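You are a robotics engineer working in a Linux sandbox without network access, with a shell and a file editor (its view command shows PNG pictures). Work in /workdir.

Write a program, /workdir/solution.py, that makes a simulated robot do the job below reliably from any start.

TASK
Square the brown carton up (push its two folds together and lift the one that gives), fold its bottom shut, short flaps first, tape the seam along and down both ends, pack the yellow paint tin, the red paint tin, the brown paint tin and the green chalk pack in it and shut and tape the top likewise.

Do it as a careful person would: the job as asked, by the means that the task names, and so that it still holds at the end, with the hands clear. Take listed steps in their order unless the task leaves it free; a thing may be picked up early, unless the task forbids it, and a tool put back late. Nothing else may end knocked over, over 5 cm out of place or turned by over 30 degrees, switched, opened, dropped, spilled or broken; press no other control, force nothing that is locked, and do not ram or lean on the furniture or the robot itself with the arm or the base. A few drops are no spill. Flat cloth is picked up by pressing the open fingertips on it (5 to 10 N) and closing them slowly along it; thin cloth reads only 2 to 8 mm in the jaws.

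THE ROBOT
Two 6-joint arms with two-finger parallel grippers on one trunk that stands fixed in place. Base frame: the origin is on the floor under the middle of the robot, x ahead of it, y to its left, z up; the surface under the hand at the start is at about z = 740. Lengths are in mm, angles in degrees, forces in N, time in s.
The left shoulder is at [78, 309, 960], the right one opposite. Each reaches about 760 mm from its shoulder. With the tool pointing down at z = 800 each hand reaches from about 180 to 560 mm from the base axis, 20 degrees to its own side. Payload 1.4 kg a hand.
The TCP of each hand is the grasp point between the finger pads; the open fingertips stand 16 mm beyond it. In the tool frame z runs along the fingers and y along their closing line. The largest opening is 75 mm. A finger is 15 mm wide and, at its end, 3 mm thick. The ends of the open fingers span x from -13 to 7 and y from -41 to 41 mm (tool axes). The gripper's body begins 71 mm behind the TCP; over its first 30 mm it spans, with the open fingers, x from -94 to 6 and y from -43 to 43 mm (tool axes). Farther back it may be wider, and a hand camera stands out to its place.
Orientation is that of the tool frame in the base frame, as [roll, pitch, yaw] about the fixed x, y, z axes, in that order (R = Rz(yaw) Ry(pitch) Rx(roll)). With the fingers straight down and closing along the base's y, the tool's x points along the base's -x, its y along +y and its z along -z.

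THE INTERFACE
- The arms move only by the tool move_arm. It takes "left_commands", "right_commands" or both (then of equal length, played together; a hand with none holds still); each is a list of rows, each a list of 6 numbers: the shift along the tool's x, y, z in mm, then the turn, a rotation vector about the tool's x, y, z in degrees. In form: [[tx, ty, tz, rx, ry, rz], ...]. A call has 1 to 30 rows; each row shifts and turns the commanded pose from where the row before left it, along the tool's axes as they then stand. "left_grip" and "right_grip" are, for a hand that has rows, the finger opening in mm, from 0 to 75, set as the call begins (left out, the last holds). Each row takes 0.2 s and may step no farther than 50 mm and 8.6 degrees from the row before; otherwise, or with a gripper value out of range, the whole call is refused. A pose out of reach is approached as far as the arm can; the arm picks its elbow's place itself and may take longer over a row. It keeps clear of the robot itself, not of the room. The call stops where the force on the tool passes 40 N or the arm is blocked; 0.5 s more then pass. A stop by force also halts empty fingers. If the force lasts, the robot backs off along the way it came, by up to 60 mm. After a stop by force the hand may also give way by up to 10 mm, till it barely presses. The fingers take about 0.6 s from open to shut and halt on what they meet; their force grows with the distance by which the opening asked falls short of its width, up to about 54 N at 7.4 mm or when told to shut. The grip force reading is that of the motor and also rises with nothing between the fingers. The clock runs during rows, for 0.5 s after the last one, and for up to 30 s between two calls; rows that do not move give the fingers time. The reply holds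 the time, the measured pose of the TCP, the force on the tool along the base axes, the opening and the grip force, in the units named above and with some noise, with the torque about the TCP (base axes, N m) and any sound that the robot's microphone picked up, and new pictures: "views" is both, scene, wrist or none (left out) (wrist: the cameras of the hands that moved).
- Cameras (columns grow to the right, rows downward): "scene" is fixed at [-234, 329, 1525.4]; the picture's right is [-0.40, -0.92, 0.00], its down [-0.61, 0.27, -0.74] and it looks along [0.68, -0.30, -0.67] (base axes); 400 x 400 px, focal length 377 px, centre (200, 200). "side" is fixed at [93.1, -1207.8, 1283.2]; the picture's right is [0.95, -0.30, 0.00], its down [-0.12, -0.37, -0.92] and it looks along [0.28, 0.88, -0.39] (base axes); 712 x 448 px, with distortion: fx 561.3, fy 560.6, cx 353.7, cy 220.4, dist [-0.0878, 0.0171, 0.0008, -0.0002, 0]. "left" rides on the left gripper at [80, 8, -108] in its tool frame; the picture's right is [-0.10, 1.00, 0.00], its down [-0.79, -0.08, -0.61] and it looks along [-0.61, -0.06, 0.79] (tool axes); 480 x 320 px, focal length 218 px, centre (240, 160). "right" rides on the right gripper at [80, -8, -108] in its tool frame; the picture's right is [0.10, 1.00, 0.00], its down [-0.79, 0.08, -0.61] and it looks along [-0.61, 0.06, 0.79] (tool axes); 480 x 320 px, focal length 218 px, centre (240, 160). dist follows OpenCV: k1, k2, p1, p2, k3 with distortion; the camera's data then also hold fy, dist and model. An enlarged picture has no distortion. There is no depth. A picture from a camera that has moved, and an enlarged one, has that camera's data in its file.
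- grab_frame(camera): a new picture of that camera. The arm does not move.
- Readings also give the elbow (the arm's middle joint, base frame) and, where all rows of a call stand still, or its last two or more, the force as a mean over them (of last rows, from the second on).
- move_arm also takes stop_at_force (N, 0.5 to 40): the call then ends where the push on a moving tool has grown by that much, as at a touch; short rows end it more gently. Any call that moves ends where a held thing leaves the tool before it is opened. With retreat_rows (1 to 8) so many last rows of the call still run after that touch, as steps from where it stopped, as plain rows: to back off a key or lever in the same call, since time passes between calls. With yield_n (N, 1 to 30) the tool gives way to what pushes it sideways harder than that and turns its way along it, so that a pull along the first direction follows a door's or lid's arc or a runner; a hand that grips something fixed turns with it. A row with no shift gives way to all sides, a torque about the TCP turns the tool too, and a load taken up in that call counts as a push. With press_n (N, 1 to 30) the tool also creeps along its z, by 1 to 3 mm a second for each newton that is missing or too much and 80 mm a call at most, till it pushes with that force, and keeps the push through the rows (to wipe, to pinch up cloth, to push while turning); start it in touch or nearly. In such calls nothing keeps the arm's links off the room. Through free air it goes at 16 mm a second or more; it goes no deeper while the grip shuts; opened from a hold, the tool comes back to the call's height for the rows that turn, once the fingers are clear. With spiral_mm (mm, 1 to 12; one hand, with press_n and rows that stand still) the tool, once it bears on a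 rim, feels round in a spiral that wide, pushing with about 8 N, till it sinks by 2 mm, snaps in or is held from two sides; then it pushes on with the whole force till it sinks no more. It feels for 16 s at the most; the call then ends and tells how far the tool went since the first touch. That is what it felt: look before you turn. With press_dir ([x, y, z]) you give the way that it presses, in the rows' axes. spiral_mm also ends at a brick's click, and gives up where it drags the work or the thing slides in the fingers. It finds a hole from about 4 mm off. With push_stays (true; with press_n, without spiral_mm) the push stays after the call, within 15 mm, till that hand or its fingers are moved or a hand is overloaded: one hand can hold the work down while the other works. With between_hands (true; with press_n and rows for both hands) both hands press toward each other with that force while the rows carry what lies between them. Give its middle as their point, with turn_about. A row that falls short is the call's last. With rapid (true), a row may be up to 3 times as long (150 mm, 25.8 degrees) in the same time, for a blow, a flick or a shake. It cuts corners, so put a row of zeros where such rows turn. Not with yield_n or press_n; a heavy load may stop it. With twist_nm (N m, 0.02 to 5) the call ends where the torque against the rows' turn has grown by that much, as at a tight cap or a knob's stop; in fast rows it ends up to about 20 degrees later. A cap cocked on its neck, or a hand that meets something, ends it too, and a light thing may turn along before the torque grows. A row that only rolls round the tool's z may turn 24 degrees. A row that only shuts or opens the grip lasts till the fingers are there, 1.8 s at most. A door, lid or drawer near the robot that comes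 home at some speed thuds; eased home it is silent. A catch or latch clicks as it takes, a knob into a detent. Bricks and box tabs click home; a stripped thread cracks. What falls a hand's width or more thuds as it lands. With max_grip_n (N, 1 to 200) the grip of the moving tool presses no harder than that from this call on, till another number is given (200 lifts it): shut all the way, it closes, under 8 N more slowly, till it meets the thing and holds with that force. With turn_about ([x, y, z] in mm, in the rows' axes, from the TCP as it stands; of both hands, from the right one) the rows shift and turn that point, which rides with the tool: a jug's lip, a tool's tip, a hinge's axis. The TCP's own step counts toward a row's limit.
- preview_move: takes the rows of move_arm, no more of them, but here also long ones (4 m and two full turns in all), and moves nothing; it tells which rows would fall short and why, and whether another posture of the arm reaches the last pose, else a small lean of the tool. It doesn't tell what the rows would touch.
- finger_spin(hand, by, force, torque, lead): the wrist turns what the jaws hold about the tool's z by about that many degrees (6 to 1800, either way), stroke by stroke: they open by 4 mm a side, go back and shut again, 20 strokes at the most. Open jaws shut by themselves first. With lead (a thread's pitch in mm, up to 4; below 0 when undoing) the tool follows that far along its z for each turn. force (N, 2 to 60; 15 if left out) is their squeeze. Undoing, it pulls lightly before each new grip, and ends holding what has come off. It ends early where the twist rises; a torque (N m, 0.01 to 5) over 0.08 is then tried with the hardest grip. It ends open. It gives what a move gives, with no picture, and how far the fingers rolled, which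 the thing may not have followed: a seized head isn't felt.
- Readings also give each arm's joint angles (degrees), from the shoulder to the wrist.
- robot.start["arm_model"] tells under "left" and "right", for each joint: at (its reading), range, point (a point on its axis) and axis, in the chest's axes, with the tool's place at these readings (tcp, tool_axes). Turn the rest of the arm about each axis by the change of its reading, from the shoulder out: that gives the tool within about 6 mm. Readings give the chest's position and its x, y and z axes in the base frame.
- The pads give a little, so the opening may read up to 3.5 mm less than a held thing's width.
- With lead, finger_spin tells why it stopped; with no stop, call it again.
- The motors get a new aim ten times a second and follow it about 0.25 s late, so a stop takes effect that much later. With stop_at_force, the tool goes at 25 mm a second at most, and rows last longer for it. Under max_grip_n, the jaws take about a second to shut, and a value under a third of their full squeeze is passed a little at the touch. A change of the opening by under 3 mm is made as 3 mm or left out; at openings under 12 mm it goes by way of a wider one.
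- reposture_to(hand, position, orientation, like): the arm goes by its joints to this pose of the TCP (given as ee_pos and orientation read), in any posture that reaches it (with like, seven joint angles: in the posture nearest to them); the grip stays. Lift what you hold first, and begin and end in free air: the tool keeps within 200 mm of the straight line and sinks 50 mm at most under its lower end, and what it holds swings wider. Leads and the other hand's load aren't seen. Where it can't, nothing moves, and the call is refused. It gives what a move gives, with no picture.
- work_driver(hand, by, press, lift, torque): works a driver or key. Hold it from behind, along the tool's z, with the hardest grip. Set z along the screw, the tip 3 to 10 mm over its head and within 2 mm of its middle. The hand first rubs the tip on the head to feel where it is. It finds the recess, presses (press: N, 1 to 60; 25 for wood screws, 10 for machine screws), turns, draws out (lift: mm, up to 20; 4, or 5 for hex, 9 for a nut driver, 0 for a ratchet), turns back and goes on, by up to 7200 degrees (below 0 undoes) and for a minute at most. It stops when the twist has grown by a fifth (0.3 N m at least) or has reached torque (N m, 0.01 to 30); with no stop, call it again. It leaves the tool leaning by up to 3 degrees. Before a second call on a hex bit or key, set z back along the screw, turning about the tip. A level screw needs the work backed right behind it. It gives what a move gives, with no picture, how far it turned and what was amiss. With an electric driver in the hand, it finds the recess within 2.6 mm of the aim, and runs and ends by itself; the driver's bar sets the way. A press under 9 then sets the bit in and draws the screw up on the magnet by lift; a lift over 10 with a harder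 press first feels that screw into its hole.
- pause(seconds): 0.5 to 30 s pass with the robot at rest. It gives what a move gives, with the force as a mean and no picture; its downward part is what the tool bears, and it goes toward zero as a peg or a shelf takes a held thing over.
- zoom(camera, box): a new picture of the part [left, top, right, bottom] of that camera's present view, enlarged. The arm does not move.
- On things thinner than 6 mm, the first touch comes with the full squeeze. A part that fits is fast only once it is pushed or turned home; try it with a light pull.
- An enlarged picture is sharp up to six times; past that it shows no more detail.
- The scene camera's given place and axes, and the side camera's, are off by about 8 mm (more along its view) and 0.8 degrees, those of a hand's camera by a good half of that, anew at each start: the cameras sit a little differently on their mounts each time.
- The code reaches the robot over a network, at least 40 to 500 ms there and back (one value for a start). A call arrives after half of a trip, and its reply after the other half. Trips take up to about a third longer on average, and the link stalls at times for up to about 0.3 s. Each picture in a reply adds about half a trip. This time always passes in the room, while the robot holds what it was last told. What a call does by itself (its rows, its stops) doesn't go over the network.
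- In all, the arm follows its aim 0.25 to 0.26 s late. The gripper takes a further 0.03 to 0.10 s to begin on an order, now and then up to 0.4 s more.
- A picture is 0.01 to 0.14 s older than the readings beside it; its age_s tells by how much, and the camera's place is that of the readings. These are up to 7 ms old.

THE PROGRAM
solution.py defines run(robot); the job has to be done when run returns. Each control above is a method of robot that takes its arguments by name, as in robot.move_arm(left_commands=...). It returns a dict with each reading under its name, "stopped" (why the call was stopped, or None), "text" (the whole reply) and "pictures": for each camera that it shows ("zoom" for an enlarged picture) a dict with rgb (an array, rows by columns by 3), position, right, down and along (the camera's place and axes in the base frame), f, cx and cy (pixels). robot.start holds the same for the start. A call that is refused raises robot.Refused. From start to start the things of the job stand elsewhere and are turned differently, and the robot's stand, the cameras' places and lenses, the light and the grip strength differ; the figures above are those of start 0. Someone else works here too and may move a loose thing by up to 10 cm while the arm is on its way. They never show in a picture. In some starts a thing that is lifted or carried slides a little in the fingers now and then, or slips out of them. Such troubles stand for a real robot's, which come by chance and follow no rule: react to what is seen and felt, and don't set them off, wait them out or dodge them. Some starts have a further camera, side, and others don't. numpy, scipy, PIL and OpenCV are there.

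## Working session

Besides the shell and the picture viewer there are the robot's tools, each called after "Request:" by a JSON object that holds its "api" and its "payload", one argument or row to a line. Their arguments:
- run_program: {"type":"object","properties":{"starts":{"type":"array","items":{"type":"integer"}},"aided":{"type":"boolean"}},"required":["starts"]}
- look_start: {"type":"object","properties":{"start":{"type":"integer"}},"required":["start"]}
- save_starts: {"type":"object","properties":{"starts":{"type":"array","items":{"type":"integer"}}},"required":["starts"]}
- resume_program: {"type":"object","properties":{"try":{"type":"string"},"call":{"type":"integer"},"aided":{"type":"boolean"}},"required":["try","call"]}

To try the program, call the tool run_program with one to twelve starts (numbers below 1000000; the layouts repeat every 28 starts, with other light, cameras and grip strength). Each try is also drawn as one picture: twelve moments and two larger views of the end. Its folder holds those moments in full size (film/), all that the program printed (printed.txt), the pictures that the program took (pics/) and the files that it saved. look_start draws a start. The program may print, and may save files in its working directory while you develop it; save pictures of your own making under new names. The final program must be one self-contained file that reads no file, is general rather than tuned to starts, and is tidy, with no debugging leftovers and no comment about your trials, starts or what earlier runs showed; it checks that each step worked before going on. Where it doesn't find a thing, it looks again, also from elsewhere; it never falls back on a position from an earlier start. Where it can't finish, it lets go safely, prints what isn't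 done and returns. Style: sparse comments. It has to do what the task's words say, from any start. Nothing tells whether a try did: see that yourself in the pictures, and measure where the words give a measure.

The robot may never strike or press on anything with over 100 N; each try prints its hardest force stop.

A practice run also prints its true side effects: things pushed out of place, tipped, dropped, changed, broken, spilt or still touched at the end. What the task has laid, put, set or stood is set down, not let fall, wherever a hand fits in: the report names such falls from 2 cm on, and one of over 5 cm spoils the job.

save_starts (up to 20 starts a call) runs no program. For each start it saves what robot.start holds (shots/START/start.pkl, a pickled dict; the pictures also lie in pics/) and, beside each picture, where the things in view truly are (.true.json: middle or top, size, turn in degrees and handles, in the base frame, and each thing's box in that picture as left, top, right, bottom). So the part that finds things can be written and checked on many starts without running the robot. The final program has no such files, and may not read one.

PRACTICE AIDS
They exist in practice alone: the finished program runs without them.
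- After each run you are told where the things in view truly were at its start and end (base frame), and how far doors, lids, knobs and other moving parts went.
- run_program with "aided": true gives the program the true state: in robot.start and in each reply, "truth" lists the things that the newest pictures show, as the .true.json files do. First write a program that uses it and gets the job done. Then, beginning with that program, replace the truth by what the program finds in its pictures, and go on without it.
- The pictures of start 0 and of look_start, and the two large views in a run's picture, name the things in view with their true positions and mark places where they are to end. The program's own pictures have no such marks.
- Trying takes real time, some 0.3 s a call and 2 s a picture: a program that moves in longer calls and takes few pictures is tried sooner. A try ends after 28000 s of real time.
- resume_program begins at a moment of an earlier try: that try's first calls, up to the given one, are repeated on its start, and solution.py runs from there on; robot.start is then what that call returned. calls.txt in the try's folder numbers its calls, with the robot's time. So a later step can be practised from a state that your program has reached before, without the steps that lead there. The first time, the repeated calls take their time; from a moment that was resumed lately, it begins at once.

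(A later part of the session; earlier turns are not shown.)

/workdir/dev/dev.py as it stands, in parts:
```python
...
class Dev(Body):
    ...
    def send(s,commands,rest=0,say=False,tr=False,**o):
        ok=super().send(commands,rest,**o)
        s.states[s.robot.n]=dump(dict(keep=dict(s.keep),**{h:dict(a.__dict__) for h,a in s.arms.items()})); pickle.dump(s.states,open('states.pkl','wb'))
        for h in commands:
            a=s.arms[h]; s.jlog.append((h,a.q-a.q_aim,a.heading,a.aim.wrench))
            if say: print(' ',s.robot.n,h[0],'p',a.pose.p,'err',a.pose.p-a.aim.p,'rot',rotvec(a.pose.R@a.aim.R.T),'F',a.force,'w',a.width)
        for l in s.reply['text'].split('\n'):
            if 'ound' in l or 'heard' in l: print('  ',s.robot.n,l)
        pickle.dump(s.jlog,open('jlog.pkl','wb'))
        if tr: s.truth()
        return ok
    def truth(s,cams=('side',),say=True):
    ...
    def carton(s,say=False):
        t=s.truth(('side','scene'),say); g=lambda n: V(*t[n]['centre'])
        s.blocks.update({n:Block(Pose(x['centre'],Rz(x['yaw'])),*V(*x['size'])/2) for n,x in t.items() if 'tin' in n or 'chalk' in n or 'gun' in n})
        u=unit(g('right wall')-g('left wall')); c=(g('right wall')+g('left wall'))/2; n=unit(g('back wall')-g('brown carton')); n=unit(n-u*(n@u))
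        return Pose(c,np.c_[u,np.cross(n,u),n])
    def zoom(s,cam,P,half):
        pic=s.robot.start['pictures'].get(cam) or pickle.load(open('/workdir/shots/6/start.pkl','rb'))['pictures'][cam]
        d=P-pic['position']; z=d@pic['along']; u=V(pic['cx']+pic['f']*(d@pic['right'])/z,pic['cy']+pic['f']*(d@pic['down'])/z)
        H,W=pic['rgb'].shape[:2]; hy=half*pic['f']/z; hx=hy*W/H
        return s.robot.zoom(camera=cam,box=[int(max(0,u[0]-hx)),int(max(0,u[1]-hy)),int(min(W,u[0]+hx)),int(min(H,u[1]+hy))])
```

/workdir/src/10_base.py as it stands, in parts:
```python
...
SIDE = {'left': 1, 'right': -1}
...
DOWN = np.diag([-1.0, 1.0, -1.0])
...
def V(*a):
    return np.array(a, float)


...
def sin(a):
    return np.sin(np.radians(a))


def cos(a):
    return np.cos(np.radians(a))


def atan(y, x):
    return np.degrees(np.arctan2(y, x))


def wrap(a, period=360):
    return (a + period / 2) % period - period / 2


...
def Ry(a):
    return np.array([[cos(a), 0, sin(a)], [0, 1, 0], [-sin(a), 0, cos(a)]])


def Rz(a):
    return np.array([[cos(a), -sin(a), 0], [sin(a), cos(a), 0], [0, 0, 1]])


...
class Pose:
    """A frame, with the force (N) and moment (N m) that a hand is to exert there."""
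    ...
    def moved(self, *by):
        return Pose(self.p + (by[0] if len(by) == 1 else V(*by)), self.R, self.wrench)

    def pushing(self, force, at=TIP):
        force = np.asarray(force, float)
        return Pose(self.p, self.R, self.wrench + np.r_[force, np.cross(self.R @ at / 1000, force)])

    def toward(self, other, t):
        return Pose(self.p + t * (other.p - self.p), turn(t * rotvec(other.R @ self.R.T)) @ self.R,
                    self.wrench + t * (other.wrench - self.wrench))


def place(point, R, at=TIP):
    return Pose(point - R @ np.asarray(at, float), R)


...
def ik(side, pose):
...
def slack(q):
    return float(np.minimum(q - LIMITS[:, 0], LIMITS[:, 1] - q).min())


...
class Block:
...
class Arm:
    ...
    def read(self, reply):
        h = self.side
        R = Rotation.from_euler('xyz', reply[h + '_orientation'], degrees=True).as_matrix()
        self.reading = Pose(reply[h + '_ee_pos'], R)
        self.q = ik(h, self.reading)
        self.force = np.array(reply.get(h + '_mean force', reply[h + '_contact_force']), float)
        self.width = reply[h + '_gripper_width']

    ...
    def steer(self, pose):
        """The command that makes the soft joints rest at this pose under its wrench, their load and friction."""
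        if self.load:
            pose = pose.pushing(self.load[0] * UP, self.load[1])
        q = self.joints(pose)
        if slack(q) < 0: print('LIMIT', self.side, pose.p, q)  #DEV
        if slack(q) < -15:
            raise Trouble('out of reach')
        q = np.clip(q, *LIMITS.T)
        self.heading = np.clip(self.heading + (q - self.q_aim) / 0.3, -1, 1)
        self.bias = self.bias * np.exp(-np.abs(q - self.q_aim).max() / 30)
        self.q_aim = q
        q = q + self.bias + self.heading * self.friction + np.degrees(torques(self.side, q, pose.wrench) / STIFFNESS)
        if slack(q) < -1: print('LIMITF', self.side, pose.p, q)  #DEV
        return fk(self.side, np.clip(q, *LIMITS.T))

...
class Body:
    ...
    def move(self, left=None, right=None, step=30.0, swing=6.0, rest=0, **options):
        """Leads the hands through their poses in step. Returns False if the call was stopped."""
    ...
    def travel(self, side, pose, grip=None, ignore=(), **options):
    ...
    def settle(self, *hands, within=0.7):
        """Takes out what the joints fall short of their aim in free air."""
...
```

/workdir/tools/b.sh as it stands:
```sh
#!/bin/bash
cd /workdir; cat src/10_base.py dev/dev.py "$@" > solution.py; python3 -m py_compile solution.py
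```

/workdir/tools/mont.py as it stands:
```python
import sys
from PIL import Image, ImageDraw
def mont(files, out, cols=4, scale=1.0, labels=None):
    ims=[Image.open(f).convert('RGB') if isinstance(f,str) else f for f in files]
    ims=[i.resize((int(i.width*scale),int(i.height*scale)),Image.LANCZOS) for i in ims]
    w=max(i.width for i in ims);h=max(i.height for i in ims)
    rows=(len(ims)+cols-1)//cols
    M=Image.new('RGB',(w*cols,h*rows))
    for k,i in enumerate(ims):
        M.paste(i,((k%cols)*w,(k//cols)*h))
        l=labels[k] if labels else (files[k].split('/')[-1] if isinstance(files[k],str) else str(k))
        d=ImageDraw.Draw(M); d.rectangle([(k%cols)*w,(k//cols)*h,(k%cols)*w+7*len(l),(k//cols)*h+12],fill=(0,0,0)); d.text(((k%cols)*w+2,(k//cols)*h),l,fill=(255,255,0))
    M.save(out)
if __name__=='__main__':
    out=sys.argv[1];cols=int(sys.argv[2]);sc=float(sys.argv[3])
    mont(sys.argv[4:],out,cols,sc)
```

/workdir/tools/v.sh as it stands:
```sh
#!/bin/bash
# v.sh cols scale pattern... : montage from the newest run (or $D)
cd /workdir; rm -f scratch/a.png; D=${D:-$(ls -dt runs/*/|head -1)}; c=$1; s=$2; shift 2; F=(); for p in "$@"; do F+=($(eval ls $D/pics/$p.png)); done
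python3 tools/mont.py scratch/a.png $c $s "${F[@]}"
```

View /workdir/scratch/a.png

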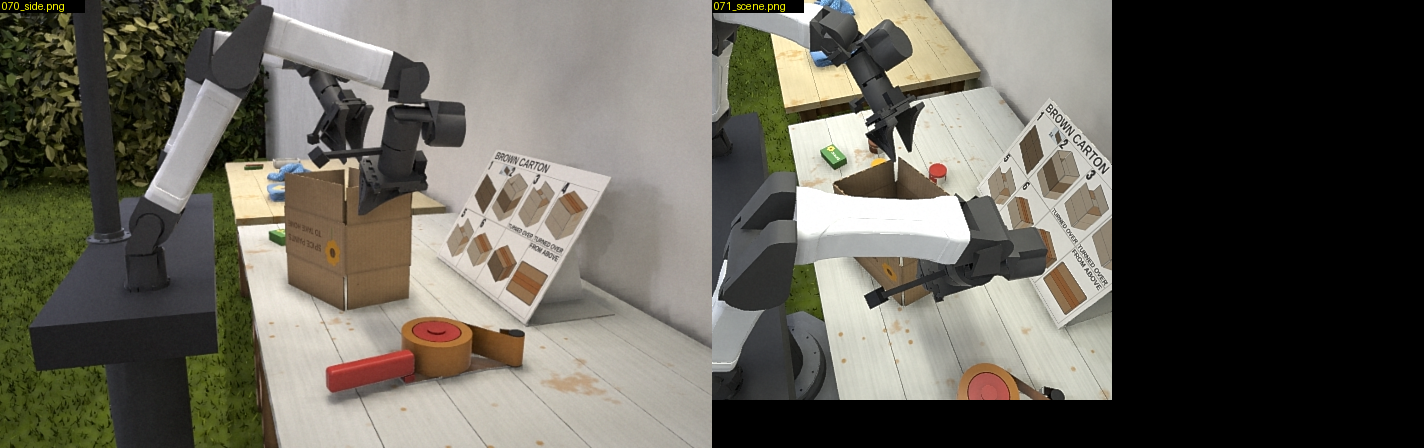

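```bash
cd /workdir; python3 tools/mont.py scratch/a.png 2 1 runs/003_start1/pics/00[1-4]_zoom.png
```

```text
(no output)
```

View /workdir/scratch/a.png

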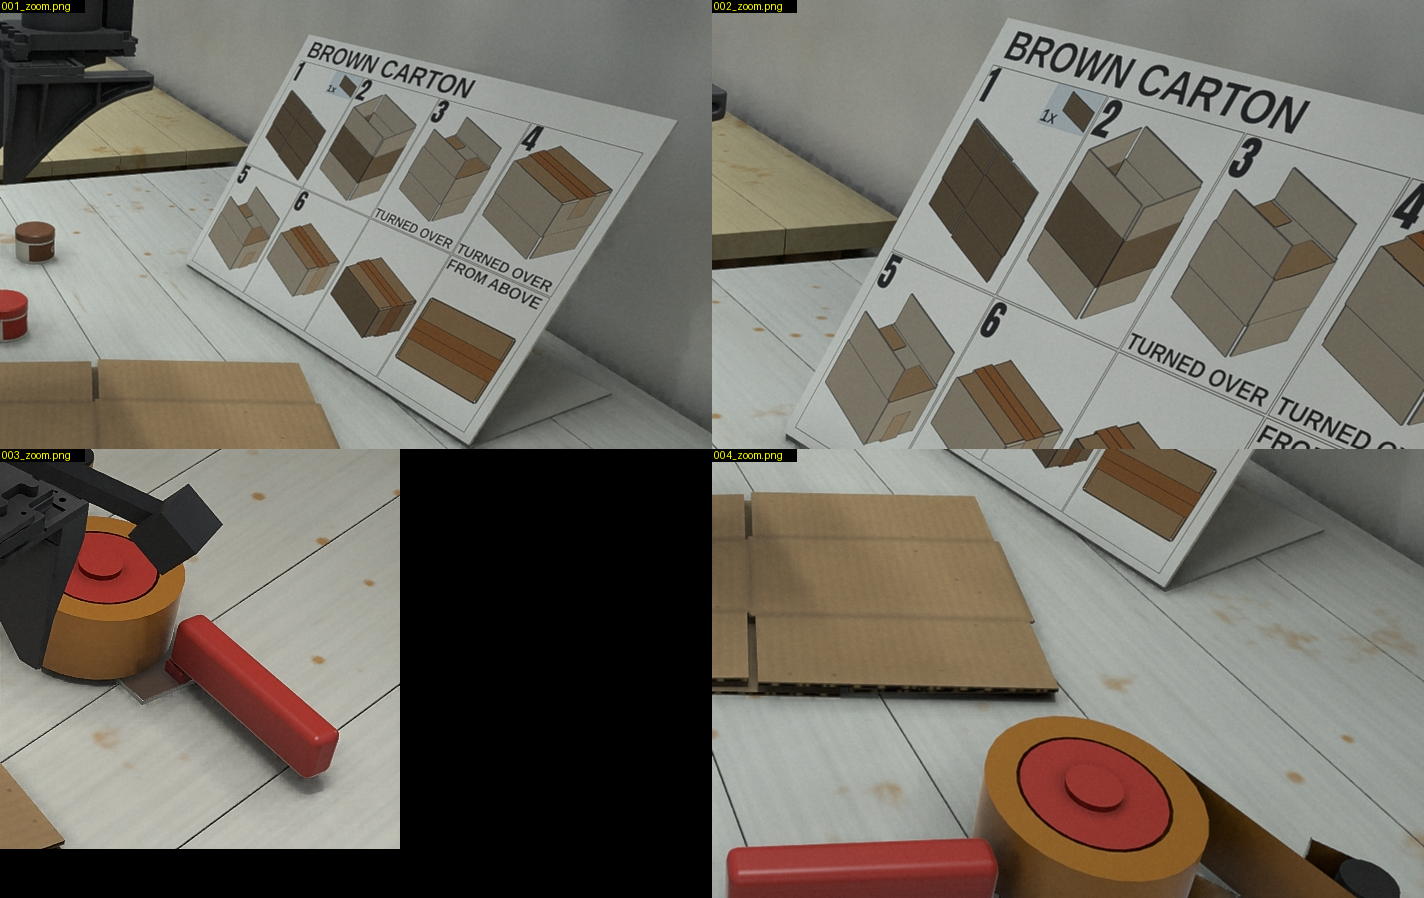

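```bash
cd /workdir; cat >> dev/dev.py <<'EOF'
def upper(b,say=True):
    B=b.carton(say); s=np.sign(B.R[2,1]); yaw=atan(B.R[1,0],B.R[0,0]); yaw=wrap(yaw+70,180)-70
    W=Pose(B(0,s*50.5,0),Rz(yaw)); 
    if say: print('  W',W.p,round(yaw,1),'tilt',round(float(np.degrees(np.arccos(abs(B.R[2,1])))),1))
    return W
def hand(heading,tilt): return Rz(heading)@Ry(-tilt)@DOWN
EOF
cat > dev/g1.py <<'EOF'
def run(robot):
    b=Dev(robot,('036_start6',61))
    W=upper(b); yaw=atan(W.R[1,0],W.R[0,0]); b.blocks['box']=Block(W.moved(0,0,-50),108,80,122)
    def tip(s,a,r,out=0,F=0):
        d=V(-s*sin(a),0,cos(a)); n=V(s*cos(a),0,sin(a))
        p=V(s*98,0,-3.5)+d*r+n*(8+out)
        return place(W(p),hand(yaw if s<0 else yaw+168,30),V(-3,0,16)).pushing(-F*W.R@n)
    b.travel('right',tip(1,0,58,30),0); b.travel('left',tip(-1,0,58,30),0); b.settle('left','right')
    b.zoom('side',W.p,250)
    def go(As,**k):
        f=lambda s:[tip(s,a,np.interp(a,[0,90,140],[58,52,48]),0,min(a,50)*4/55) for a in As]
        b.move(f(-1),f(1),step=12,say=1,**k); upper(b)
    go([0]); go([10,20,30]); b.zoom('side',W.p,250); go([40,50,60]); go([70,80,90]); b.zoom('side',W.p,250)
    go([100,110,120]); go([130,140]); b.zoom('side',W.p,250); go([150])
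    f=lambda s:[tip(s,a,48) for a in (135,120,100,80)]+[tip(s,70,48).moved(0,0,80)]
    b.move(f(-1),f(1),step=12,say=1); upper(b); b.zoom('side',W.p,250);  b.zoom('scene',W.p,250)
EOF
tools/b.sh dev/g1.py
```

```text
(no output)
```

Request:
{"api": "resume_program", "payload": {
  "try": "036_start6",
  "call": 61,
  "aided": true
}}

```text
start 6: the program ran to its end; ended at 82 s after 39 calls; force stops 0; side effects: carton left bottom is still touched; carton back bottom is still touched; carton right bottom is still touched; carton front bottom is still touched; picture: runs/037_start6/film.png
truly, at the start (base frame, mm): brown carton middle [420.0, -60.0, 742.0], turned -90.0 degrees; yellow paint tin middle [457.0, 199.0, 759.0], turned 2.0 degrees; brown carton inside top [375.0, -60.0, 813.0], turned -90.0 degrees; red paint tin middle [604.0, 130.0, 759.0], turned -175.0 degrees; brown paint tin middle [474.0, 302.0, 759.0], turned -159.0 degrees; green chalk pack middle [342.0, 296.0, 753.0], turned -70.0 degrees; brown carton left bottom flap middle [338.0, -30.0, 748.0], turned to 0.0 degrees (shut 90.0, open 0.0); brown carton front bottom flap middle [334.0, -60.0, 742.0], turned to 0.0 degrees (shut 90.0, open 0.0); brown carton left wall middle [420.0, -30.0, 748.0], turned to 2.0 degrees (shut 90.0, open 0.0); brown carton back bottom flap middle [334.0, -200.0, 751.0], turned to 0.0 degrees (shut 90.0, open 0.0); brown carton right bottom flap middle [338.0, -230.0, 744.0], turned to -0.0 degrees (shut 90.0, open 0.0); brown carton back wall middle [420.0, -200.0, 751.0], turned to 178.0 degrees (shut 90.0, open 0.0); brown carton left top flap middle [502.0, -30.0, 748.0], turned to 0.0 degrees (shut 90.0, open 0.0); brown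 carton front top flap middle [506.0, -60.0, 742.0], turned to 0.0 degrees (shut 90.0, open 0.0); brown carton right wall middle [420.0, -230.0, 744.0], turned to 2.0 degrees (shut 90.0, open 0.0); brown carton back top flap middle [506.0, -200.0, 751.0], turned to 0.0 degrees (shut 90.0, open 0.0)
truly, at the end (base frame, mm): brown carton middle [368.0, -128.0, 951.0], turned -16.0 degrees; yellow paint tin middle [457.0, 199.0, 759.0], turned 2.0 degrees; red paint tin middle [604.0, 130.0, 759.0], turned -175.0 degrees; brown paint tin middle [474.0, 302.0, 759.0], turned -159.0 degrees; green chalk pack middle [342.0, 296.0, 753.0], turned -70.0 degrees; brown carton right bottom flap middle [528.0, -139.0, 1045.0], turned to 8.1 degrees (shut 90.0, open 0.0); brown carton left bottom flap middle [337.0, -89.0, 1030.0], turned to 6.4 degrees (shut 90.0, open 0.0); brown carton back bottom flap middle [504.0, -98.0, 1045.0], turned to -10.5 degrees (shut 90.0, open 0.0); brown carton front bottom flap middle [361.0, -128.0, 1037.0], turned to -4.9 degrees (shut 90.0, open 0.0); brown carton right wall middle [534.0, -148.0, 963.0], turned to 22.7 degrees (shut 90.0, open 0.0); brown carton left wall middle [342.0, -89.0, 948.0], turned to 22.7 degrees (shut 90.0, open 0.0); brown carton back wall middle [508.0, -108.0, 960.0], turned to 157.3 degrees (shut 90.0, open 0.0); brown carton right top flap middle [539.0, -152.0, 881.0], turned to -0.0 degrees (shut 90.0, open 0.0); brown carton left top flap middle [347.0, -93.0, 866.0], turned to -0.0 degrees (shut 90.0, open 0.0); brown carton back top flap middle [514.0, -112.0, 874.0], turned to -1.2 degrees (shut 90.0, open 0.0); brown carton front top flap middle [373.0, -133.0, 865.0], turned to -1.1 degrees (shut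 90.0, open 0.0)
truly, parts that move: brown carton left bottom flap turns from 90 (shut) to 0 (open) degrees: 0 at the start, 0 to 14.5 on the way, 6.4 at the end; brown carton front bottom flap turns from 90 (shut) to 0 (open) degrees: 0 at the start, -13.6 to 1 on the way, -4.9 at the end; brown carton left wall turns from 90 (shut) to 0 (open) degrees: 2 at the start, 2 to 85.3 on the way, 22.7 at the end; brown carton back bottom flap turns from 90 (shut) to 0 (open) degrees: 0 at the start, -19 to 0 on the way, -10.5 at the end; brown carton right bottom flap turns from 90 (shut) to 0 (open) degrees: -0 at the start, -0 to 15.4 on the way, 8.1 at the end; brown carton back wall turns from 90 (shut) to 0 (open) degrees: 178 at the start, 94.7 to 178 on the way, 157.3 at the end; brown carton left top flap turns from 90 (shut) to 0 (open) degrees: 0 at the start, 0 to 0 on the way, -0 at the end; brown carton front top flap turns from 90 (shut) to 0 (open) degrees: 0 at the start, -6.7 to 4.6 on the way, -1.1 at the end
.4 -0.7 -4.5] rot [-0.6  2.6  0.1] F [ 6.8 -1.1  1.4] w 0.0
  T 77 brown[350, -122, 861]y-33t90 fb=-3 insid[389, -62, 906]y-33t kb=-4 lb=6 rb=7 th=42
  W [ 420.5 -109.5  911.5] -33.3 tilt 0.0
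  79 l p [397.3 -45.4 958.2] err [ 0.  -0.6  3.9] rot [-0.2 -0.4 -0.3] F [-7.5  8.7 -0.3] w 0.0
  79 r p [ 449.4 -166.9  961.6] err [-1.3 -2.   7.3] rot [ 0.3 -0.5 -0.1] F [ 8.8 -2.8  8. ] w 0.0
  T 81 brown[353, -109, 861]y-29t90 fb=-5 insid[388, -46, 906]y-29t kb=-7 lb=6 rb=8 th=24
  W [ 423.  -113.5  911.5] -30.1 tilt 0.0
  82 l p [394.5 -47.3 934.7] err [-6.6  5.9  6.3] rot [ 0.9  0.9 -0.1] F [2. 0. 7.] w 0.0
  82 r p [ 453.3 -159.1  950.6] err [ 6.6 -2.6 22.2] rot [ 1.4 -3.4 -0.2] F [ 2.7 -2.7 10.5] w 0.0
  T 84 brown[355, -101, 861]y-29t90 fb=-10 ft=-7 insid[390, -39, 906]y-29t kb=-13 lb=11 rb=9 th=18
  W [ 425.5 -112.   911.5] -29.7 tilt 0.0
  86 l p [394.9 -47.7 920.6] err [-4.1  0.9 18.1] rot [-0.6 -0.3  0.1] F [-2.7  2.5  8.3] w 0.0
  86 r p [ 462.2 -170.3  911. ] err [13.3 -9.2  8.5] rot [-0.6 -3.2 -1.1] F [ 4.7 -1.1  9.8] w 0.0
  T 88 brown[355, -102, 861]y-28t90 fb=-12 insid[388, -39, 906]y-28t kb=-16 kt=-3 lb=13 rb=15 th=16
  W [ 424.  -115.   911.5] -29.1 tilt 0.0
  89 l p [393.6 -40.8 908.2] err [-1.2 -1.3 19.4] rot [-1.8 -0.6  0.1] F [-4.4  0.9  8.4] w 0.0
  89 r p [ 464.4 -175.9  908.7] err [11.3 -5.7 19.9] rot [ 0.3 -3.5 -0.9] F [ 2.2  0.9 13.6] w 0.0
  T 91 brown[355, -103, 861]y-28t90 fb=-14 ft=-3 insid[389, -40, 906]y-28t kb=-17 lb=14 rb=14 th=18
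  W [ 425.  -113.5  911.5] -29.4 tilt 0.0
  93 l p [395.4 -39.7 906.8] err [ 3.2 -5.6 24. ] rot [-2.6 -1.6 -0.1] F [ 2.8 -6.3  9.7] w 0.0
  93 r p [ 467.7 -181.5  905.4] err [12.1 -5.8 22.6] rot [ 0.7 -3.5 -1.4] F [ 4.1 -0.7 12.2] w 0.0
  T 95 brown[355, -103, 861]y-28t90 fb=-13 insid[389, -40, 906]y-28t kb=-18 lb=14 rb=10 th=19
solution.py:423: RuntimeWarning: invalid value encountered in arccos
  if say: print('  W',W.p,round(yaw,1),'tilt',round(float(np.degrees(np.arccos(abs(B.R[2,1])))),1))
  W [ 425.5 -113.5  911.5] -29.5 tilt nan
LIMIT right [ 450.6 -164.9 1013.3] [ 14.3  30.7  56.3  90.5  60.9 -90.7]
LIMIT right [ 450.8 -165.3 1024.3] [ 14.2  31.9  51.8  93.8  60.9 -90.8]
  96 l p [ 388.1  -40.4 1020.2] err [-8.9  4.  -4.1] rot [ 1.2  1.8 -0.5] F [-7.3  6.8 -5.4] w 0.0
  96 r p [ 483.3 -168.2 1024.3] err [32.5 -2.9  0. ] rot [ 0.4 -7.3 -0.8] F [ 4.9 -1.4  0.8] w 0.0
  T 98 brown[368, -128, 951]y-16t91 fb=-5 insid[385, -58, 994]y-16t kb=-10 lb=6 rb=8 th=23
  W [ 434.5 -117.  1005.9] -17.1 tilt 4.3
```

```bash
cd /workdir; head -24 runs/037_start6/printed.txt; tools/v.sh 3 0.7 '*zoom'
```

```text
  T 63 brown[355, -120, 861]y-65t90 insid[420, -90, 906]y-65t kb=-4 th=77
  W [ 425.  -104.5  911.5] -65.1 tilt 0.0
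LIMIT right [ 504.6 -237.1  978.1] [   3.4   37.8   53.2   88.    61.4 -103.2]
LIMIT right [ 504.6 -237.1  978.1] [   3.4   37.8   53.2   88.    61.4 -103.2]
LIMIT right [ 504.6 -237.1  978.1] [   3.4   37.8   53.2   88.    61.4 -103.2]
LIMIT right [ 504.6 -237.1  978.1] [   3.4   37.8   53.2   88.    61.4 -103.2]
LIMITF right [ 504.6 -237.1  978.1] [   3.    38.1   51.9   89.5   61.9 -103.3]
LIMIT right [ 504.6 -237.1  978.1] [   3.4   37.8   53.2   88.    61.4 -103.2]
LIMITF right [ 504.6 -237.1  978.1] [   3.8   38.1   53.4   89.8   61.9 -103.3]
LIMIT right [ 504.6 -237.1  978.1] [   3.4   37.8   53.2   88.    61.4 -103.2]
LIMITF right [ 504.6 -237.1  978.1] [   3.    38.1   53.7   90.2   61.4 -103.4]
LIMITF right [ 496.5 -230.6  978.1] [   4.8   36.2   55.6   90.1   61.3 -101.8]
LIMITF right [ 488.3 -224.   978.2] [   5.7   35.1   57.3   90.    61.2 -100.7]
LIMITF right [ 480.2 -217.5  978.3] [  6.7  34.1  58.9  89.9  61.1 -99.6]
LIMIT right [ 472.1 -211.   978.4] [  7.3  33.7  59.8  88.   61.1 -98.7]
LIMITF right [ 472.1 -211.   978.4] [  7.7  33.2  60.4  89.9  60.9 -98.4]
  72 l p [373.4   4.6 980.5] err [-2.5  3.4  2.1] rot [ 0.2  0.1 -0. ] F [-4.5  5.4 -3.3] w 0.0
  72 r p [ 473.  -213.   975.1] err [ 0.9 -2.  -3.2] rot [-0.2  0.1 -0.2] F [ 8.  -1.5  2.9] w 0.0
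  T 74 brown[351, -129, 861]y-61t90 insid[414, -94, 906]y-61t kb=-4 lb=3 rb=3 th=77
  W [ 420.5 -108.5  911.5] -61.5 tilt 0.0
  75 l p [387.4 -25.4 976.2] err [-0.7 -0.3  3.3] rot [-0.2 -0.6 -0.3] F [-5.5  7.1 -1.5] w 0.0
  75 r p [ 450.4 -185.3  968.3] err [-9.4 -0.7 -4.5] rot [-0.6  2.6  0.1] F [ 6.8 -1.1  1.4] w 0.0
  T 77 brown[350, -122, 861]y-33t90 fb=-3 insid[389, -62, 906]y-33t kb=-4 lb=6 rb=7 th=42
  W [ 420.5 -109.5  911.5] -33.3 tilt 0.0
```

View /workdir/scratch/a.png

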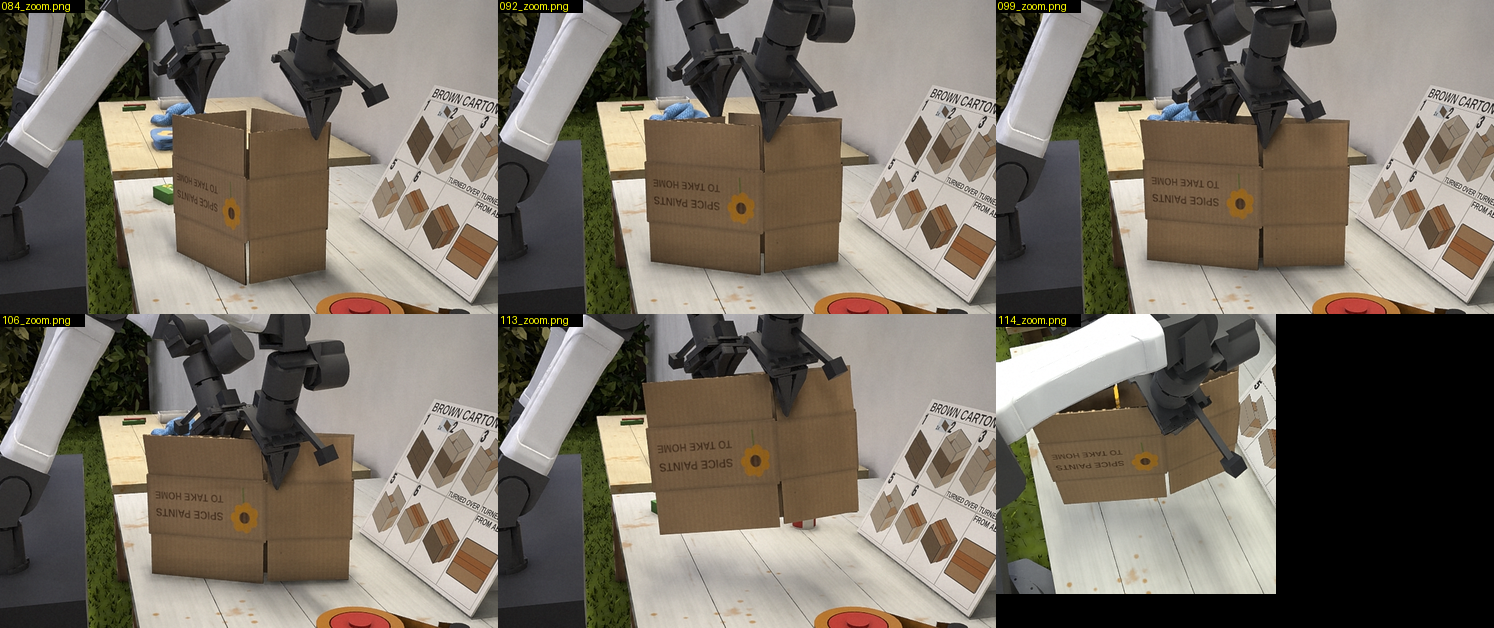

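```bash
cd /workdir; sed -i 's/np.arccos(abs(B.R\[2,1\]))/np.arccos(min(1,abs(B.R[2,1])))/' dev/dev.py
sed -i "s/if slack(q) < 0: print('LIMIT', self.side, pose.p, q)  #DEV/self.worst = min(getattr(self, 'worst', (99,)), (slack(q), *q.round()))  #DEV/; /LIMITF/d" src/10_base.py
python3 - <<'EOF'
s=open('/workdir/dev/dev.py').read()
s=s.replace("""            a=s.arms[h]; s.jlog""","""            a=s.arms[h]; w=a.__dict__.pop('worst',(99,))
            if w[0]<1: print('  LIMIT',s.robot.n,h,V(*w))
            s.jlog""")
open('/workdir/dev/dev.py','w').write(s)
EOF
cat > dev/g2.py <<'EOF'
def run(robot):
    b=Dev(robot,('036_start6',55))
    W=upper(b); yaw=atan(W.R[1,0],W.R[0,0]); b.blocks['box']=Block(W.moved(0,0,-50),108,80,122)
    def tip(s,a,out=0,F=0):
        r=np.interp(a,[0,90,140],[58,52,48])
        d=V(-s*sin(a),0,cos(a)); n=V(s*cos(a),0,sin(a))
        p=V(s*100+np.interp(a,[0,30],[12,0]),np.interp(a,[0,40,90],[48,40,5]),-3.5)+d*r+n*(8+out)
        return place(W(p),hand(yaw+np.interp(a,[0,40,90],[125,135,165]),np.interp(a,[0,90],[38,30])),V(-3,0,16)).pushing(-F*W.R@n)
    b.travel('right',tip(1,0,30),0); b.settle('right')
    b.zoom('side',W.p,250)
    def go(As,**k):
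        b.move(right=[tip(1,a,0,min(a,50)*4/55) for a in As],step=12,say=1,**k); upper(b)
    go([0]); go([10,20,30]); b.zoom('side',W.p,250); go([40,50,60]); go([70,80,90]); b.zoom('side',W.p,250)
    go([100,110,120]); go([130,140]); b.zoom('side',W.p,250); go([150])
    b.move(right=[tip(1,a) for a in (135,120,100,80)]+[tip(1,70).moved(0,0,80)],step=12,say=1); upper(b); b.zoom('side',W.p,250);  b.zoom('scene',W.p,250)
EOF
tools/b.sh dev/g2.py
```

```text
(no output)
```

Request:
{"api": "resume_program", "payload": {
  "try": "036_start6",
  "call": 55,
  "aided": true
}}

```text
start 6: the program ran to its end; ended at 78 s after 38 calls; force stops 0; side effects: carton back bottom is still touched; picture: runs/038_start6/film.png
truly, at the start (base frame, mm): brown carton middle [420.0, -60.0, 742.0], turned -90.0 degrees; yellow paint tin middle [457.0, 199.0, 759.0], turned 2.0 degrees; brown carton inside top [375.0, -60.0, 813.0], turned -90.0 degrees; red paint tin middle [604.0, 130.0, 759.0], turned -175.0 degrees; brown paint tin middle [474.0, 302.0, 759.0], turned -159.0 degrees; green chalk pack middle [342.0, 296.0, 753.0], turned -70.0 degrees; brown carton left bottom flap middle [338.0, -30.0, 748.0], turned to 0.0 degrees (shut 90.0, open 0.0); brown carton front bottom flap middle [334.0, -60.0, 742.0], turned to 0.0 degrees (shut 90.0, open 0.0); brown carton left wall middle [420.0, -30.0, 748.0], turned to 2.0 degrees (shut 90.0, open 0.0); brown carton back bottom flap middle [334.0, -200.0, 751.0], turned to 0.0 degrees (shut 90.0, open 0.0); brown carton right bottom flap middle [338.0, -230.0, 744.0], turned to -0.0 degrees (shut 90.0, open 0.0); brown carton back wall middle [420.0, -200.0, 751.0], turned to 178.0 degrees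 (shut 90.0, open 0.0); brown carton left top flap middle [502.0, -30.0, 748.0], turned to 0.0 degrees (shut 90.0, open 0.0); brown carton front top flap middle [506.0, -60.0, 742.0], turned to 0.0 degrees (shut 90.0, open 0.0); brown carton right wall middle [420.0, -230.0, 744.0], turned to 2.0 degrees (shut 90.0, open 0.0); brown carton back top flap middle [506.0, -200.0, 751.0], turned to 0.0 degrees (shut 90.0, open 0.0)
truly, at the end (base frame, mm): brown carton middle [349.0, -57.0, 862.0], turned -65.0 degrees; yellow paint tin middle [457.0, 199.0, 759.0], turned 2.0 degrees; brown carton inside top [413.0, -27.0, 908.0], turned -65.0 degrees; red paint tin middle [604.0, 130.0, 759.0], turned -175.0 degrees; brown paint tin middle [474.0, 302.0, 759.0], turned -159.0 degrees; green chalk pack middle [342.0, 296.0, 753.0], turned -70.0 degrees; brown carton back bottom flap middle [489.0, -82.0, 951.0], turned to -1.6 degrees (shut 90.0, open 0.0); brown carton right bottom flap middle [461.0, -160.0, 945.0], turned to 4.9 degrees (shut 90.0, open 0.0); brown carton back wall middle [490.0, -82.0, 864.0], turned to 126.0 degrees (shut 90.0, open 0.0); brown carton left bottom flap middle [376.0, 22.0, 945.0], turned to 0.0 degrees (shut 90.0, open 0.0); brown carton front bottom flap middle [348.0, -58.0, 948.0], turned to 1.0 degrees (shut 90.0, open 0.0); brown carton left wall middle [378.0, 23.0, 863.0], turned to 54.0 degrees (shut 90.0, open 0.0); brown carton right wall middle [462.0, -162.0, 863.0], turned to 54.0 degrees (shut 90.0, open 0.0); brown carton back top flap middle [492.0, -81.0, 778.0], turned to 0.3 degrees (shut 90.0, open 0.0); brown carton left top flap middle [379.0, 23.0, 780.0], turned to 0.0 degrees (shut 90.0, open 0.0); brown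 carton right top flap middle [464.0, -161.0, 781.0], turned to -0.0 degrees (shut 90.0, open 0.0)
truly, parts that move: brown carton left bottom flap turns from 90 (shut) to 0 (open) degrees: 0 at the start, 0 to 0 on the way, 0 at the end; brown carton front bottom flap turns from 90 (shut) to 0 (open) degrees: 0 at the start, 0 to 1 on the way, 1 at the end; brown carton left wall turns from 90 (shut) to 0 (open) degrees: 2 at the start, 2 to 85.3 on the way, 54 at the end; brown carton back bottom flap turns from 90 (shut) to 0 (open) degrees: 0 at the start, -19 to 0 on the way, -1.6 at the end; brown carton right bottom flap turns from 90 (shut) to 0 (open) degrees: -0 at the start, -0 to 16.4 on the way, 4.9 at the end; brown carton back wall turns from 90 (shut) to 0 (open) degrees: 178 at the start, 94.7 to 178 on the way, 126 at the end; brown carton left top flap turns from 90 (shut) to 0 (open) degrees: 0 at the start, 0 to 0 on the way, 0 at the end; brown carton front top flap turns from 90 (shut) to 0 (open) degrees: 0 at the start, 0 to 4.6 on the way, 0.1 at the end
  T 57 brown[356, -120, 862]y-65t89 insid[420, -91, 908]y-65t th=77
  W [ 424.6 -106.2  914. ] -65.3 tilt 1.3
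  65 r p [ 512.  -206.6  977.6] err [-0.1 -0.8 -1.7] rot [-0.2  0.3 -0.2] F [ 7.1 -0.7  2.7] w 0.0
  T 67 brown[355, -120, 862]y-65t89 insid[420, -91, 908]y-65t th=77
  W [ 424.6 -106.2  914. ] -65.3 tilt 1.3
  68 r p [ 500.4 -187.7  974.6] err [  9.3 -16.5   0.3] rot [-2.2 -2.2 -2.2] F [ 6.7 -6.7  3.6] w 0.0
  T 70 brown[353, -115, 863]y-65t90 insid[418, -86, 908]y-65t rb=13 th=76
  W [ 423.2 -101.5  913.5] -65.1 tilt 1.2
  72 r p [ 475.4 -188.1  948.8] err [  5.  -29.7  -7.5] rot [-5.3 -0.2 -3. ] F [-2.3 -8.9  2.2] w 0.0
  T 74 brown[351, -104, 861]y-64t90 insid[416, -73, 906]y-64t rb=15 th=73
  W [422.  -93.  911.5] -64.4 tilt 0.0
  75 r p [ 481.7 -187.1  947.3] err [ 30.7 -29.   16.4] rot [-3.3 -7.8 -3.2] F [ 1.2 -9.1  9.3] w 0.0
  T 77 brown[351, -104, 861]y-64t90 insid[415, -73, 906]y-64t rb=15 th=73
  W [421.5 -93.  911.5] -64.7 tilt 0.0
  79 r p [ 477.7 -196.7  922.9] err [ 24.7 -34.   17.9] rot [-4.5 -5.9 -3. ] F [ 5.4 -6.9 15.1] w 0.0
  T 81 brown[350, -104, 861]y-64t90 insid[415, -73, 906]y-64t rb=16 th=73
  W [421.5 -93.  911.5] -64.7 tilt 0.0
  82 r p [ 478.1 -202.3  911.3] err [ 20.9 -30.5  20.1] rot [-3.7 -5.3 -3. ] F [-0.1 -4.5 10.9] w 0.0
  T 84 brown[350, -104, 861]y-64t90 insid[415, -73, 906]y-64t rb=16 th=73
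  W [421.  -92.5 911.5] -64.3 tilt 0.0
  86 r p [ 478.6 -204.1  906.7] err [ 18.9 -26.8  21.4] rot [-2.9 -4.9 -3. ] F [-0.2 -5.  11.2] w 0.0
  T 88 brown[350, -104, 861]y-64t90 insid[415, -73, 906]y-64t rb=16 th=73
  W [421.  -92.5 911.5] -64.3 tilt 0.0
  89 r p [ 466.  -162.5 1027.4] err [ 2.6 -5.5 -0.9] rot [-0.2 -0.1 -0.8] F [-2.3 -0.8 -2.4] w 0.0
  T 91 brown[349, -57, 862]y-65t89 insid[413, -27, 908]y-65t rb=5 th=54
  W [419.2 -69.9 913.5] -65.6 tilt 1.0
```

```bash
cd /workdir; tools/v.sh 3 0.7 '*zoom'
```

```text
(no output)
```

View /workdir/scratch/a.png

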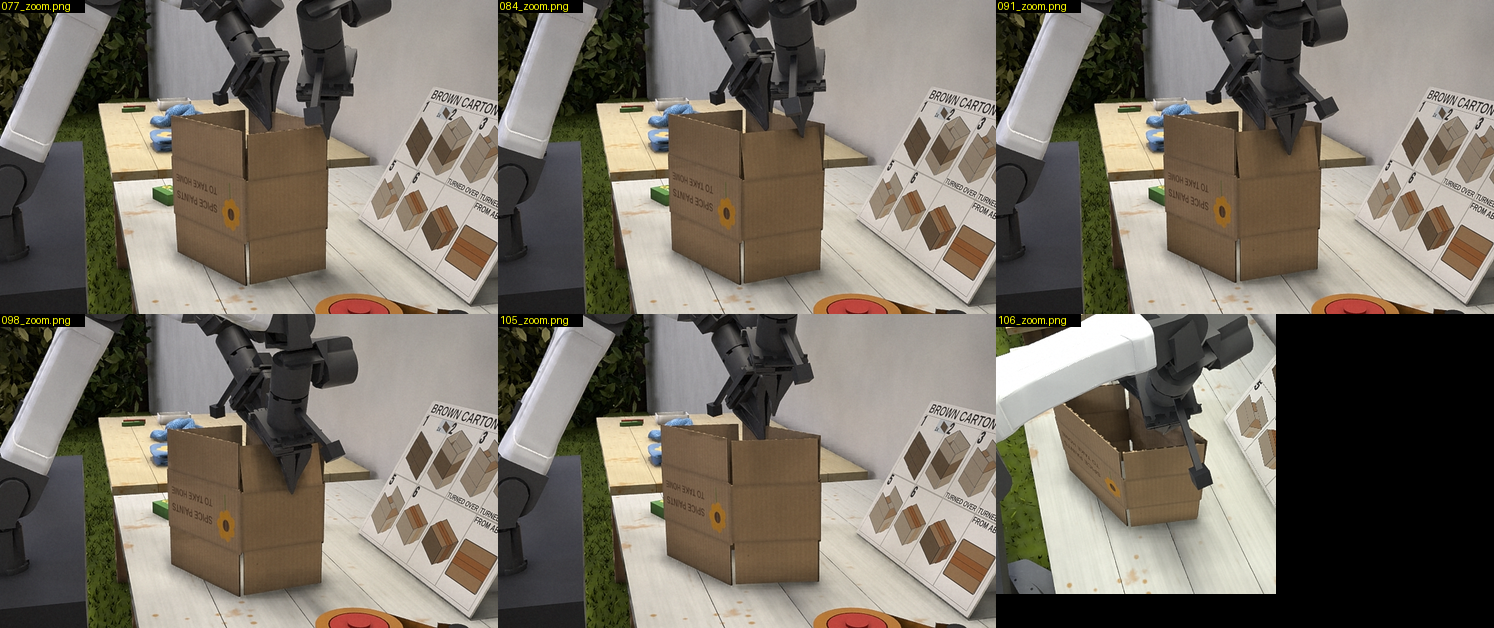

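```bash
cd /workdir; cat > scratch/k3.py <<'EOF'
import sys; sys.path.insert(0,'/workdir/src')
exec(open('/workdir/src/10_base.py').read())
np.set_printoptions(precision=1, suppress=True, linewidth=200)
def pinch(W,s,along,beta,flip,bend=0,depth=54):
    d=V(0,-s*sin(bend),cos(bend)); y=V(0,cos(bend),s*sin(bend))*flip; t=V(1,0,0)
    z=-(d*cos(beta)+t*sin(beta))
    return W@Pose(V(along,s*71.7,0)+d*depth,np.c_[np.cross(y,z),y,z])
if __name__=='__main__':
  for cx,cy,yaw in ((425,-105,-65),(490,-105,-65),(425,-60,-80),(425,-30,-90),(490,-30,-90)):
    W=Pose((cx,cy,911.5),Rz(yaw)); print(cx,cy,yaw)
    for side in SIDE:
        for s in (-1,1):
            best=[]
            for along in (-50,0,50):
                for beta in range(-60,61,15):
                    for flip in (1,-1):
                        g=pinch(W,s,along,beta,flip); best.append((round(min(slack(ik(side,g)),slack(ik(side,g@Pose((0,0,-40)))))),along,beta,flip))
            print('  ',side,s,sorted(best)[::-1][:7])
EOF
python3 scratch/k3.py
```

```text
425 -105 -65
   left -1 [(65, 0, -60, 1), (61, -50, -45, 1), (54, -50, -60, 1), (52, 50, -60, 1), (46, 0, -45, 1), (34, -50, -30, 1), (26, 50, -45, 1)]
   left 1 [(57, -50, -60, 1), (50, 0, -60, 1), (42, -50, -45, 1), (33, 50, -60, 1), (24, 0, -45, 1), (9, -50, -30, 1), (-9, 50, -45, 1)]
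   right -1 [(9, -50, 30, 1), (8, -50, 15, 1), (7, -50, 45, 1), (7, -50, 30, -1), (6, -50, 15, -1), (5, 50, 0, -1), (5, 50, -15, -1)]
   right 1 [(-41, -50, 45, 1), (-47, -50, 30, 1), (-49, -50, 60, 1), (-57, -50, 15, 1), (-58, -50, 45, -1), (-64, 50, -30, -1), (-65, -50, 60, -1)]
490 -105 -65
   left -1 [(65, -50, -60, 1), (54, 0, -60, 1), (47, -50, -45, 1), (37, 50, -60, 1), (29, 0, -45, 1), (17, -50, -30, 1), (-1, 50, -45, 1)]
   left 1 [(44, -50, -60, 1), (27, 0, -60, 1), (16, -50, -45, 1), (0, 50, -60, 1), (-28, -50, -30, -1), (-32, 0, -30, -1), (-32, -50, -45, -1)]
   right -1 [(1, 50, -15, -1), (1, 50, -30, -1), (0, -50, 30, 1), (0, -50, 15, 1), (-1, 50, -15, 1), (-1, 50, -30, 1), (-2, 50, 0, -1)]
   right 1 [(-138, 50, -45, -1), (-140, 50, -30, -1), (-144, -50, 45, 1), (-144, -50, 30, 1), (-147, 50, -15, -1), (-148, 50, -60, -1), (-149, -50, 15, 1)]
425 -60 -80
   left -1 [(57, 50, -60, 1), (54, 0, -45, 1), (54, 0, -60, 1), (53, -50, -45, 1), (49, -50, -60, 1), (44, 50, -45, 1), (32, -50, -30, 1)]
   left 1 [(42, 0, -60, 1), (39, -50, -60, 1), (30, -50, -45, 1), (29, 50, -60, 1), (17, 0, -45, 1), (-9, -50, -30, 1), (-10, -50, -15, -1)]
   right -1 [(30, -50, 60, -1), (30, -50, 45, -1), (26, 0, 60, 1), (25, 0, 60, -1), (23, 0, 45, -1), (22, 0, 45, 1), (20, -50, 30, -1)]
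   right 1 [(14, -50, 60, 1), (13, -50, 45, 1), (12, -50, 60, -1), (10, 0, 60, 1), (6, 0, 45, 1), (4, 0, 60, -1), (-4, 50, 45, 1)]
425 -30 -90
   left -1 [(47, 50, -45, 1), (45, 0, -45, 1), (44, 50, -60, 1), (41, -50, -45, 1), (40, 0, -60, 1), (35, -50, -60, 1), (26, 0, -30, 1)]
   left 1 [(32, -50, -60, 1), (31, 0, -60, 1), (23, 50, -60, 1), (12, -50, -45, 1), (5, -50, -30, -1), (5, -50, -45, -1), (2, 0, -45, 1)]
   right -1 [(44, -50, 45, -1), (40, 0, 45, -1), (39, -50, 60, -1), (34, 0, 60, -1), (33, 50, 45, -1), (30, 50, 60, -1), (26, -50, 30, -1)]
   right 1 [(31, 0, 60, -1), (31, -50, 60, -1), (25, 50, 60, -1), (15, 50, 45, 1), (14, 50, 60, 1), (14, 50, 45, -1), (13, 0, 45, -1)]
490 -30 -90
   left -1 [(41, 50, -60, 1), (37, 0, -45, 1), (37, 0, -60, 1), (34, -50, -45, 1), (33, -50, -60, 1), (31, 50, -45, 1), (18, -50, -30, 1)]
   left 1 [(4, -50, -60, -1), (-5, 0, -60, -1), (-12, 50, -60, -1), (-15, -50, -45, -1), (-17, -50, -60, 1), (-28, 0, -60, 1), (-29, 0, -45, -1)]
   right -1 [(36, -50, 60, -1), (36, -50, 45, -1), (33, 0, 45, -1), (32, 0, 60, -1), (29, 50, 60, -1), (27, 50, 45, -1), (18, 0, 30, -1)]
   right 1 [(7, 50, 60, 1), (5, 0, 60, 1), (-4, -50, 60, 1), (-14, 0, 45, 1), (-16, 50, 45, 1), (-17, 0, 60, -1), (-26, -50, 60, -1)]
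```

```bash
cd /workdir; cat > dev/lib2.py <<'EOF'
def pinch(s,along,beta,flip,bend=0,depth=54):
    d=V(0,-s*sin(bend),cos(bend)); y=V(0,cos(bend),s*sin(bend))*flip; t=V(1,0,0)
    z=-(d*cos(beta)+t*sin(beta))
    return Pose(V(along,s*71.7,0)+d*depth,np.c_[np.cross(y,z),y,z])
def yawof(W): return atan(W.R[1,0],W.R[0,0])
def hold(b,side,W,s=-1):
    k=SIDE[side]; G=pinch(s,-50*k,-45*k,k); g=W@G
    b.travel(side,g@Pose((0,0,-65)),60); b.move(**{side:g},step=15); b.move(**{side:[g]*3,side+'_grip':0},say=1)
    return G
def letgo(b,side):
    g=b.arms[side].aim
    b.move(**{side:[g]*2,side+'_grip':40}); b.move(**{side:g@Pose((0,0,-70))})
def fold_short(b,side,W,first,deep=145):
    s=-SIDE[side]; yaw=yawof(W)
    def tip(a,out=0,F=0):
        r=np.interp(a,[0,90,140],[56,52,48])
        d=V(-s*sin(a),0,cos(a)); n=V(s*cos(a),0,sin(a))
        p=V(s*100,np.interp(a,[0,40,90],[-40,-35,0]) if first else 0,-3.5)+d*r+n*(8+out)
        return place(W(p),hand(yaw+90+s*np.interp(a,[0,90],[75,85]),np.interp(a,[0,90],[35,30])),V(-3,0,16)).pushing(-F*W.R@n)
    b.travel(side,tip(0,35),0); b.settle(side)
    def go(As,**k):
        b.move(**{side:[tip(a,0,min(a,50)*4/55) for a in As]},step=12,say=1,**k); b.truth()
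    go([0,10,20,30]); go([40,50,60]); go([70,80,90]); b.zoom('side',W.p,250)
    go([100,110,120]); go([130,deep]); b.zoom('scene',W.p,200)
    b.move(**{side:[tip(a) for a in (135,120,100,80)]+[tip(70).moved(0,0,80)]},step=12); upper(b); b.zoom('side',W.p,250)
EOF
cat > dev/g3.py <<'EOF'
def run(robot):
    b=Dev(robot,('036_start6',61))
    W=upper(b); b.blocks['box']=Block(W.moved(0,0,-50),108,80,122)
    b.travel('right',Pose((330,-330,960),hand(20,20)))
    G=hold(b,'left',W); upper(b)
    W2=Pose((425,-10,911.5),Rz(-90))
    b.move(left=[W.toward(W2,t).moved(0,0,0)@G for t in np.linspace(0,1,6)],step=15); b.settle('left')
    W=upper(b); b.blocks['box']=Block(W.moved(0,0,-50),108,80,122)
    fold_short(b,'right',W2,True)
    letgo(b,'left'); W=upper(b)
    b.travel('left',Pose((330,250,1000),hand(-40,30)))
    hold(b,'right',W); W=upper(b)
    fold_short(b,'left',W,False)
    letgo(b,'right'); W=upper(b); b.zoom('scene',W.p,200)
EOF
tools/b.sh dev/lib2.py dev/g3.py
```

```text
(no output)
```

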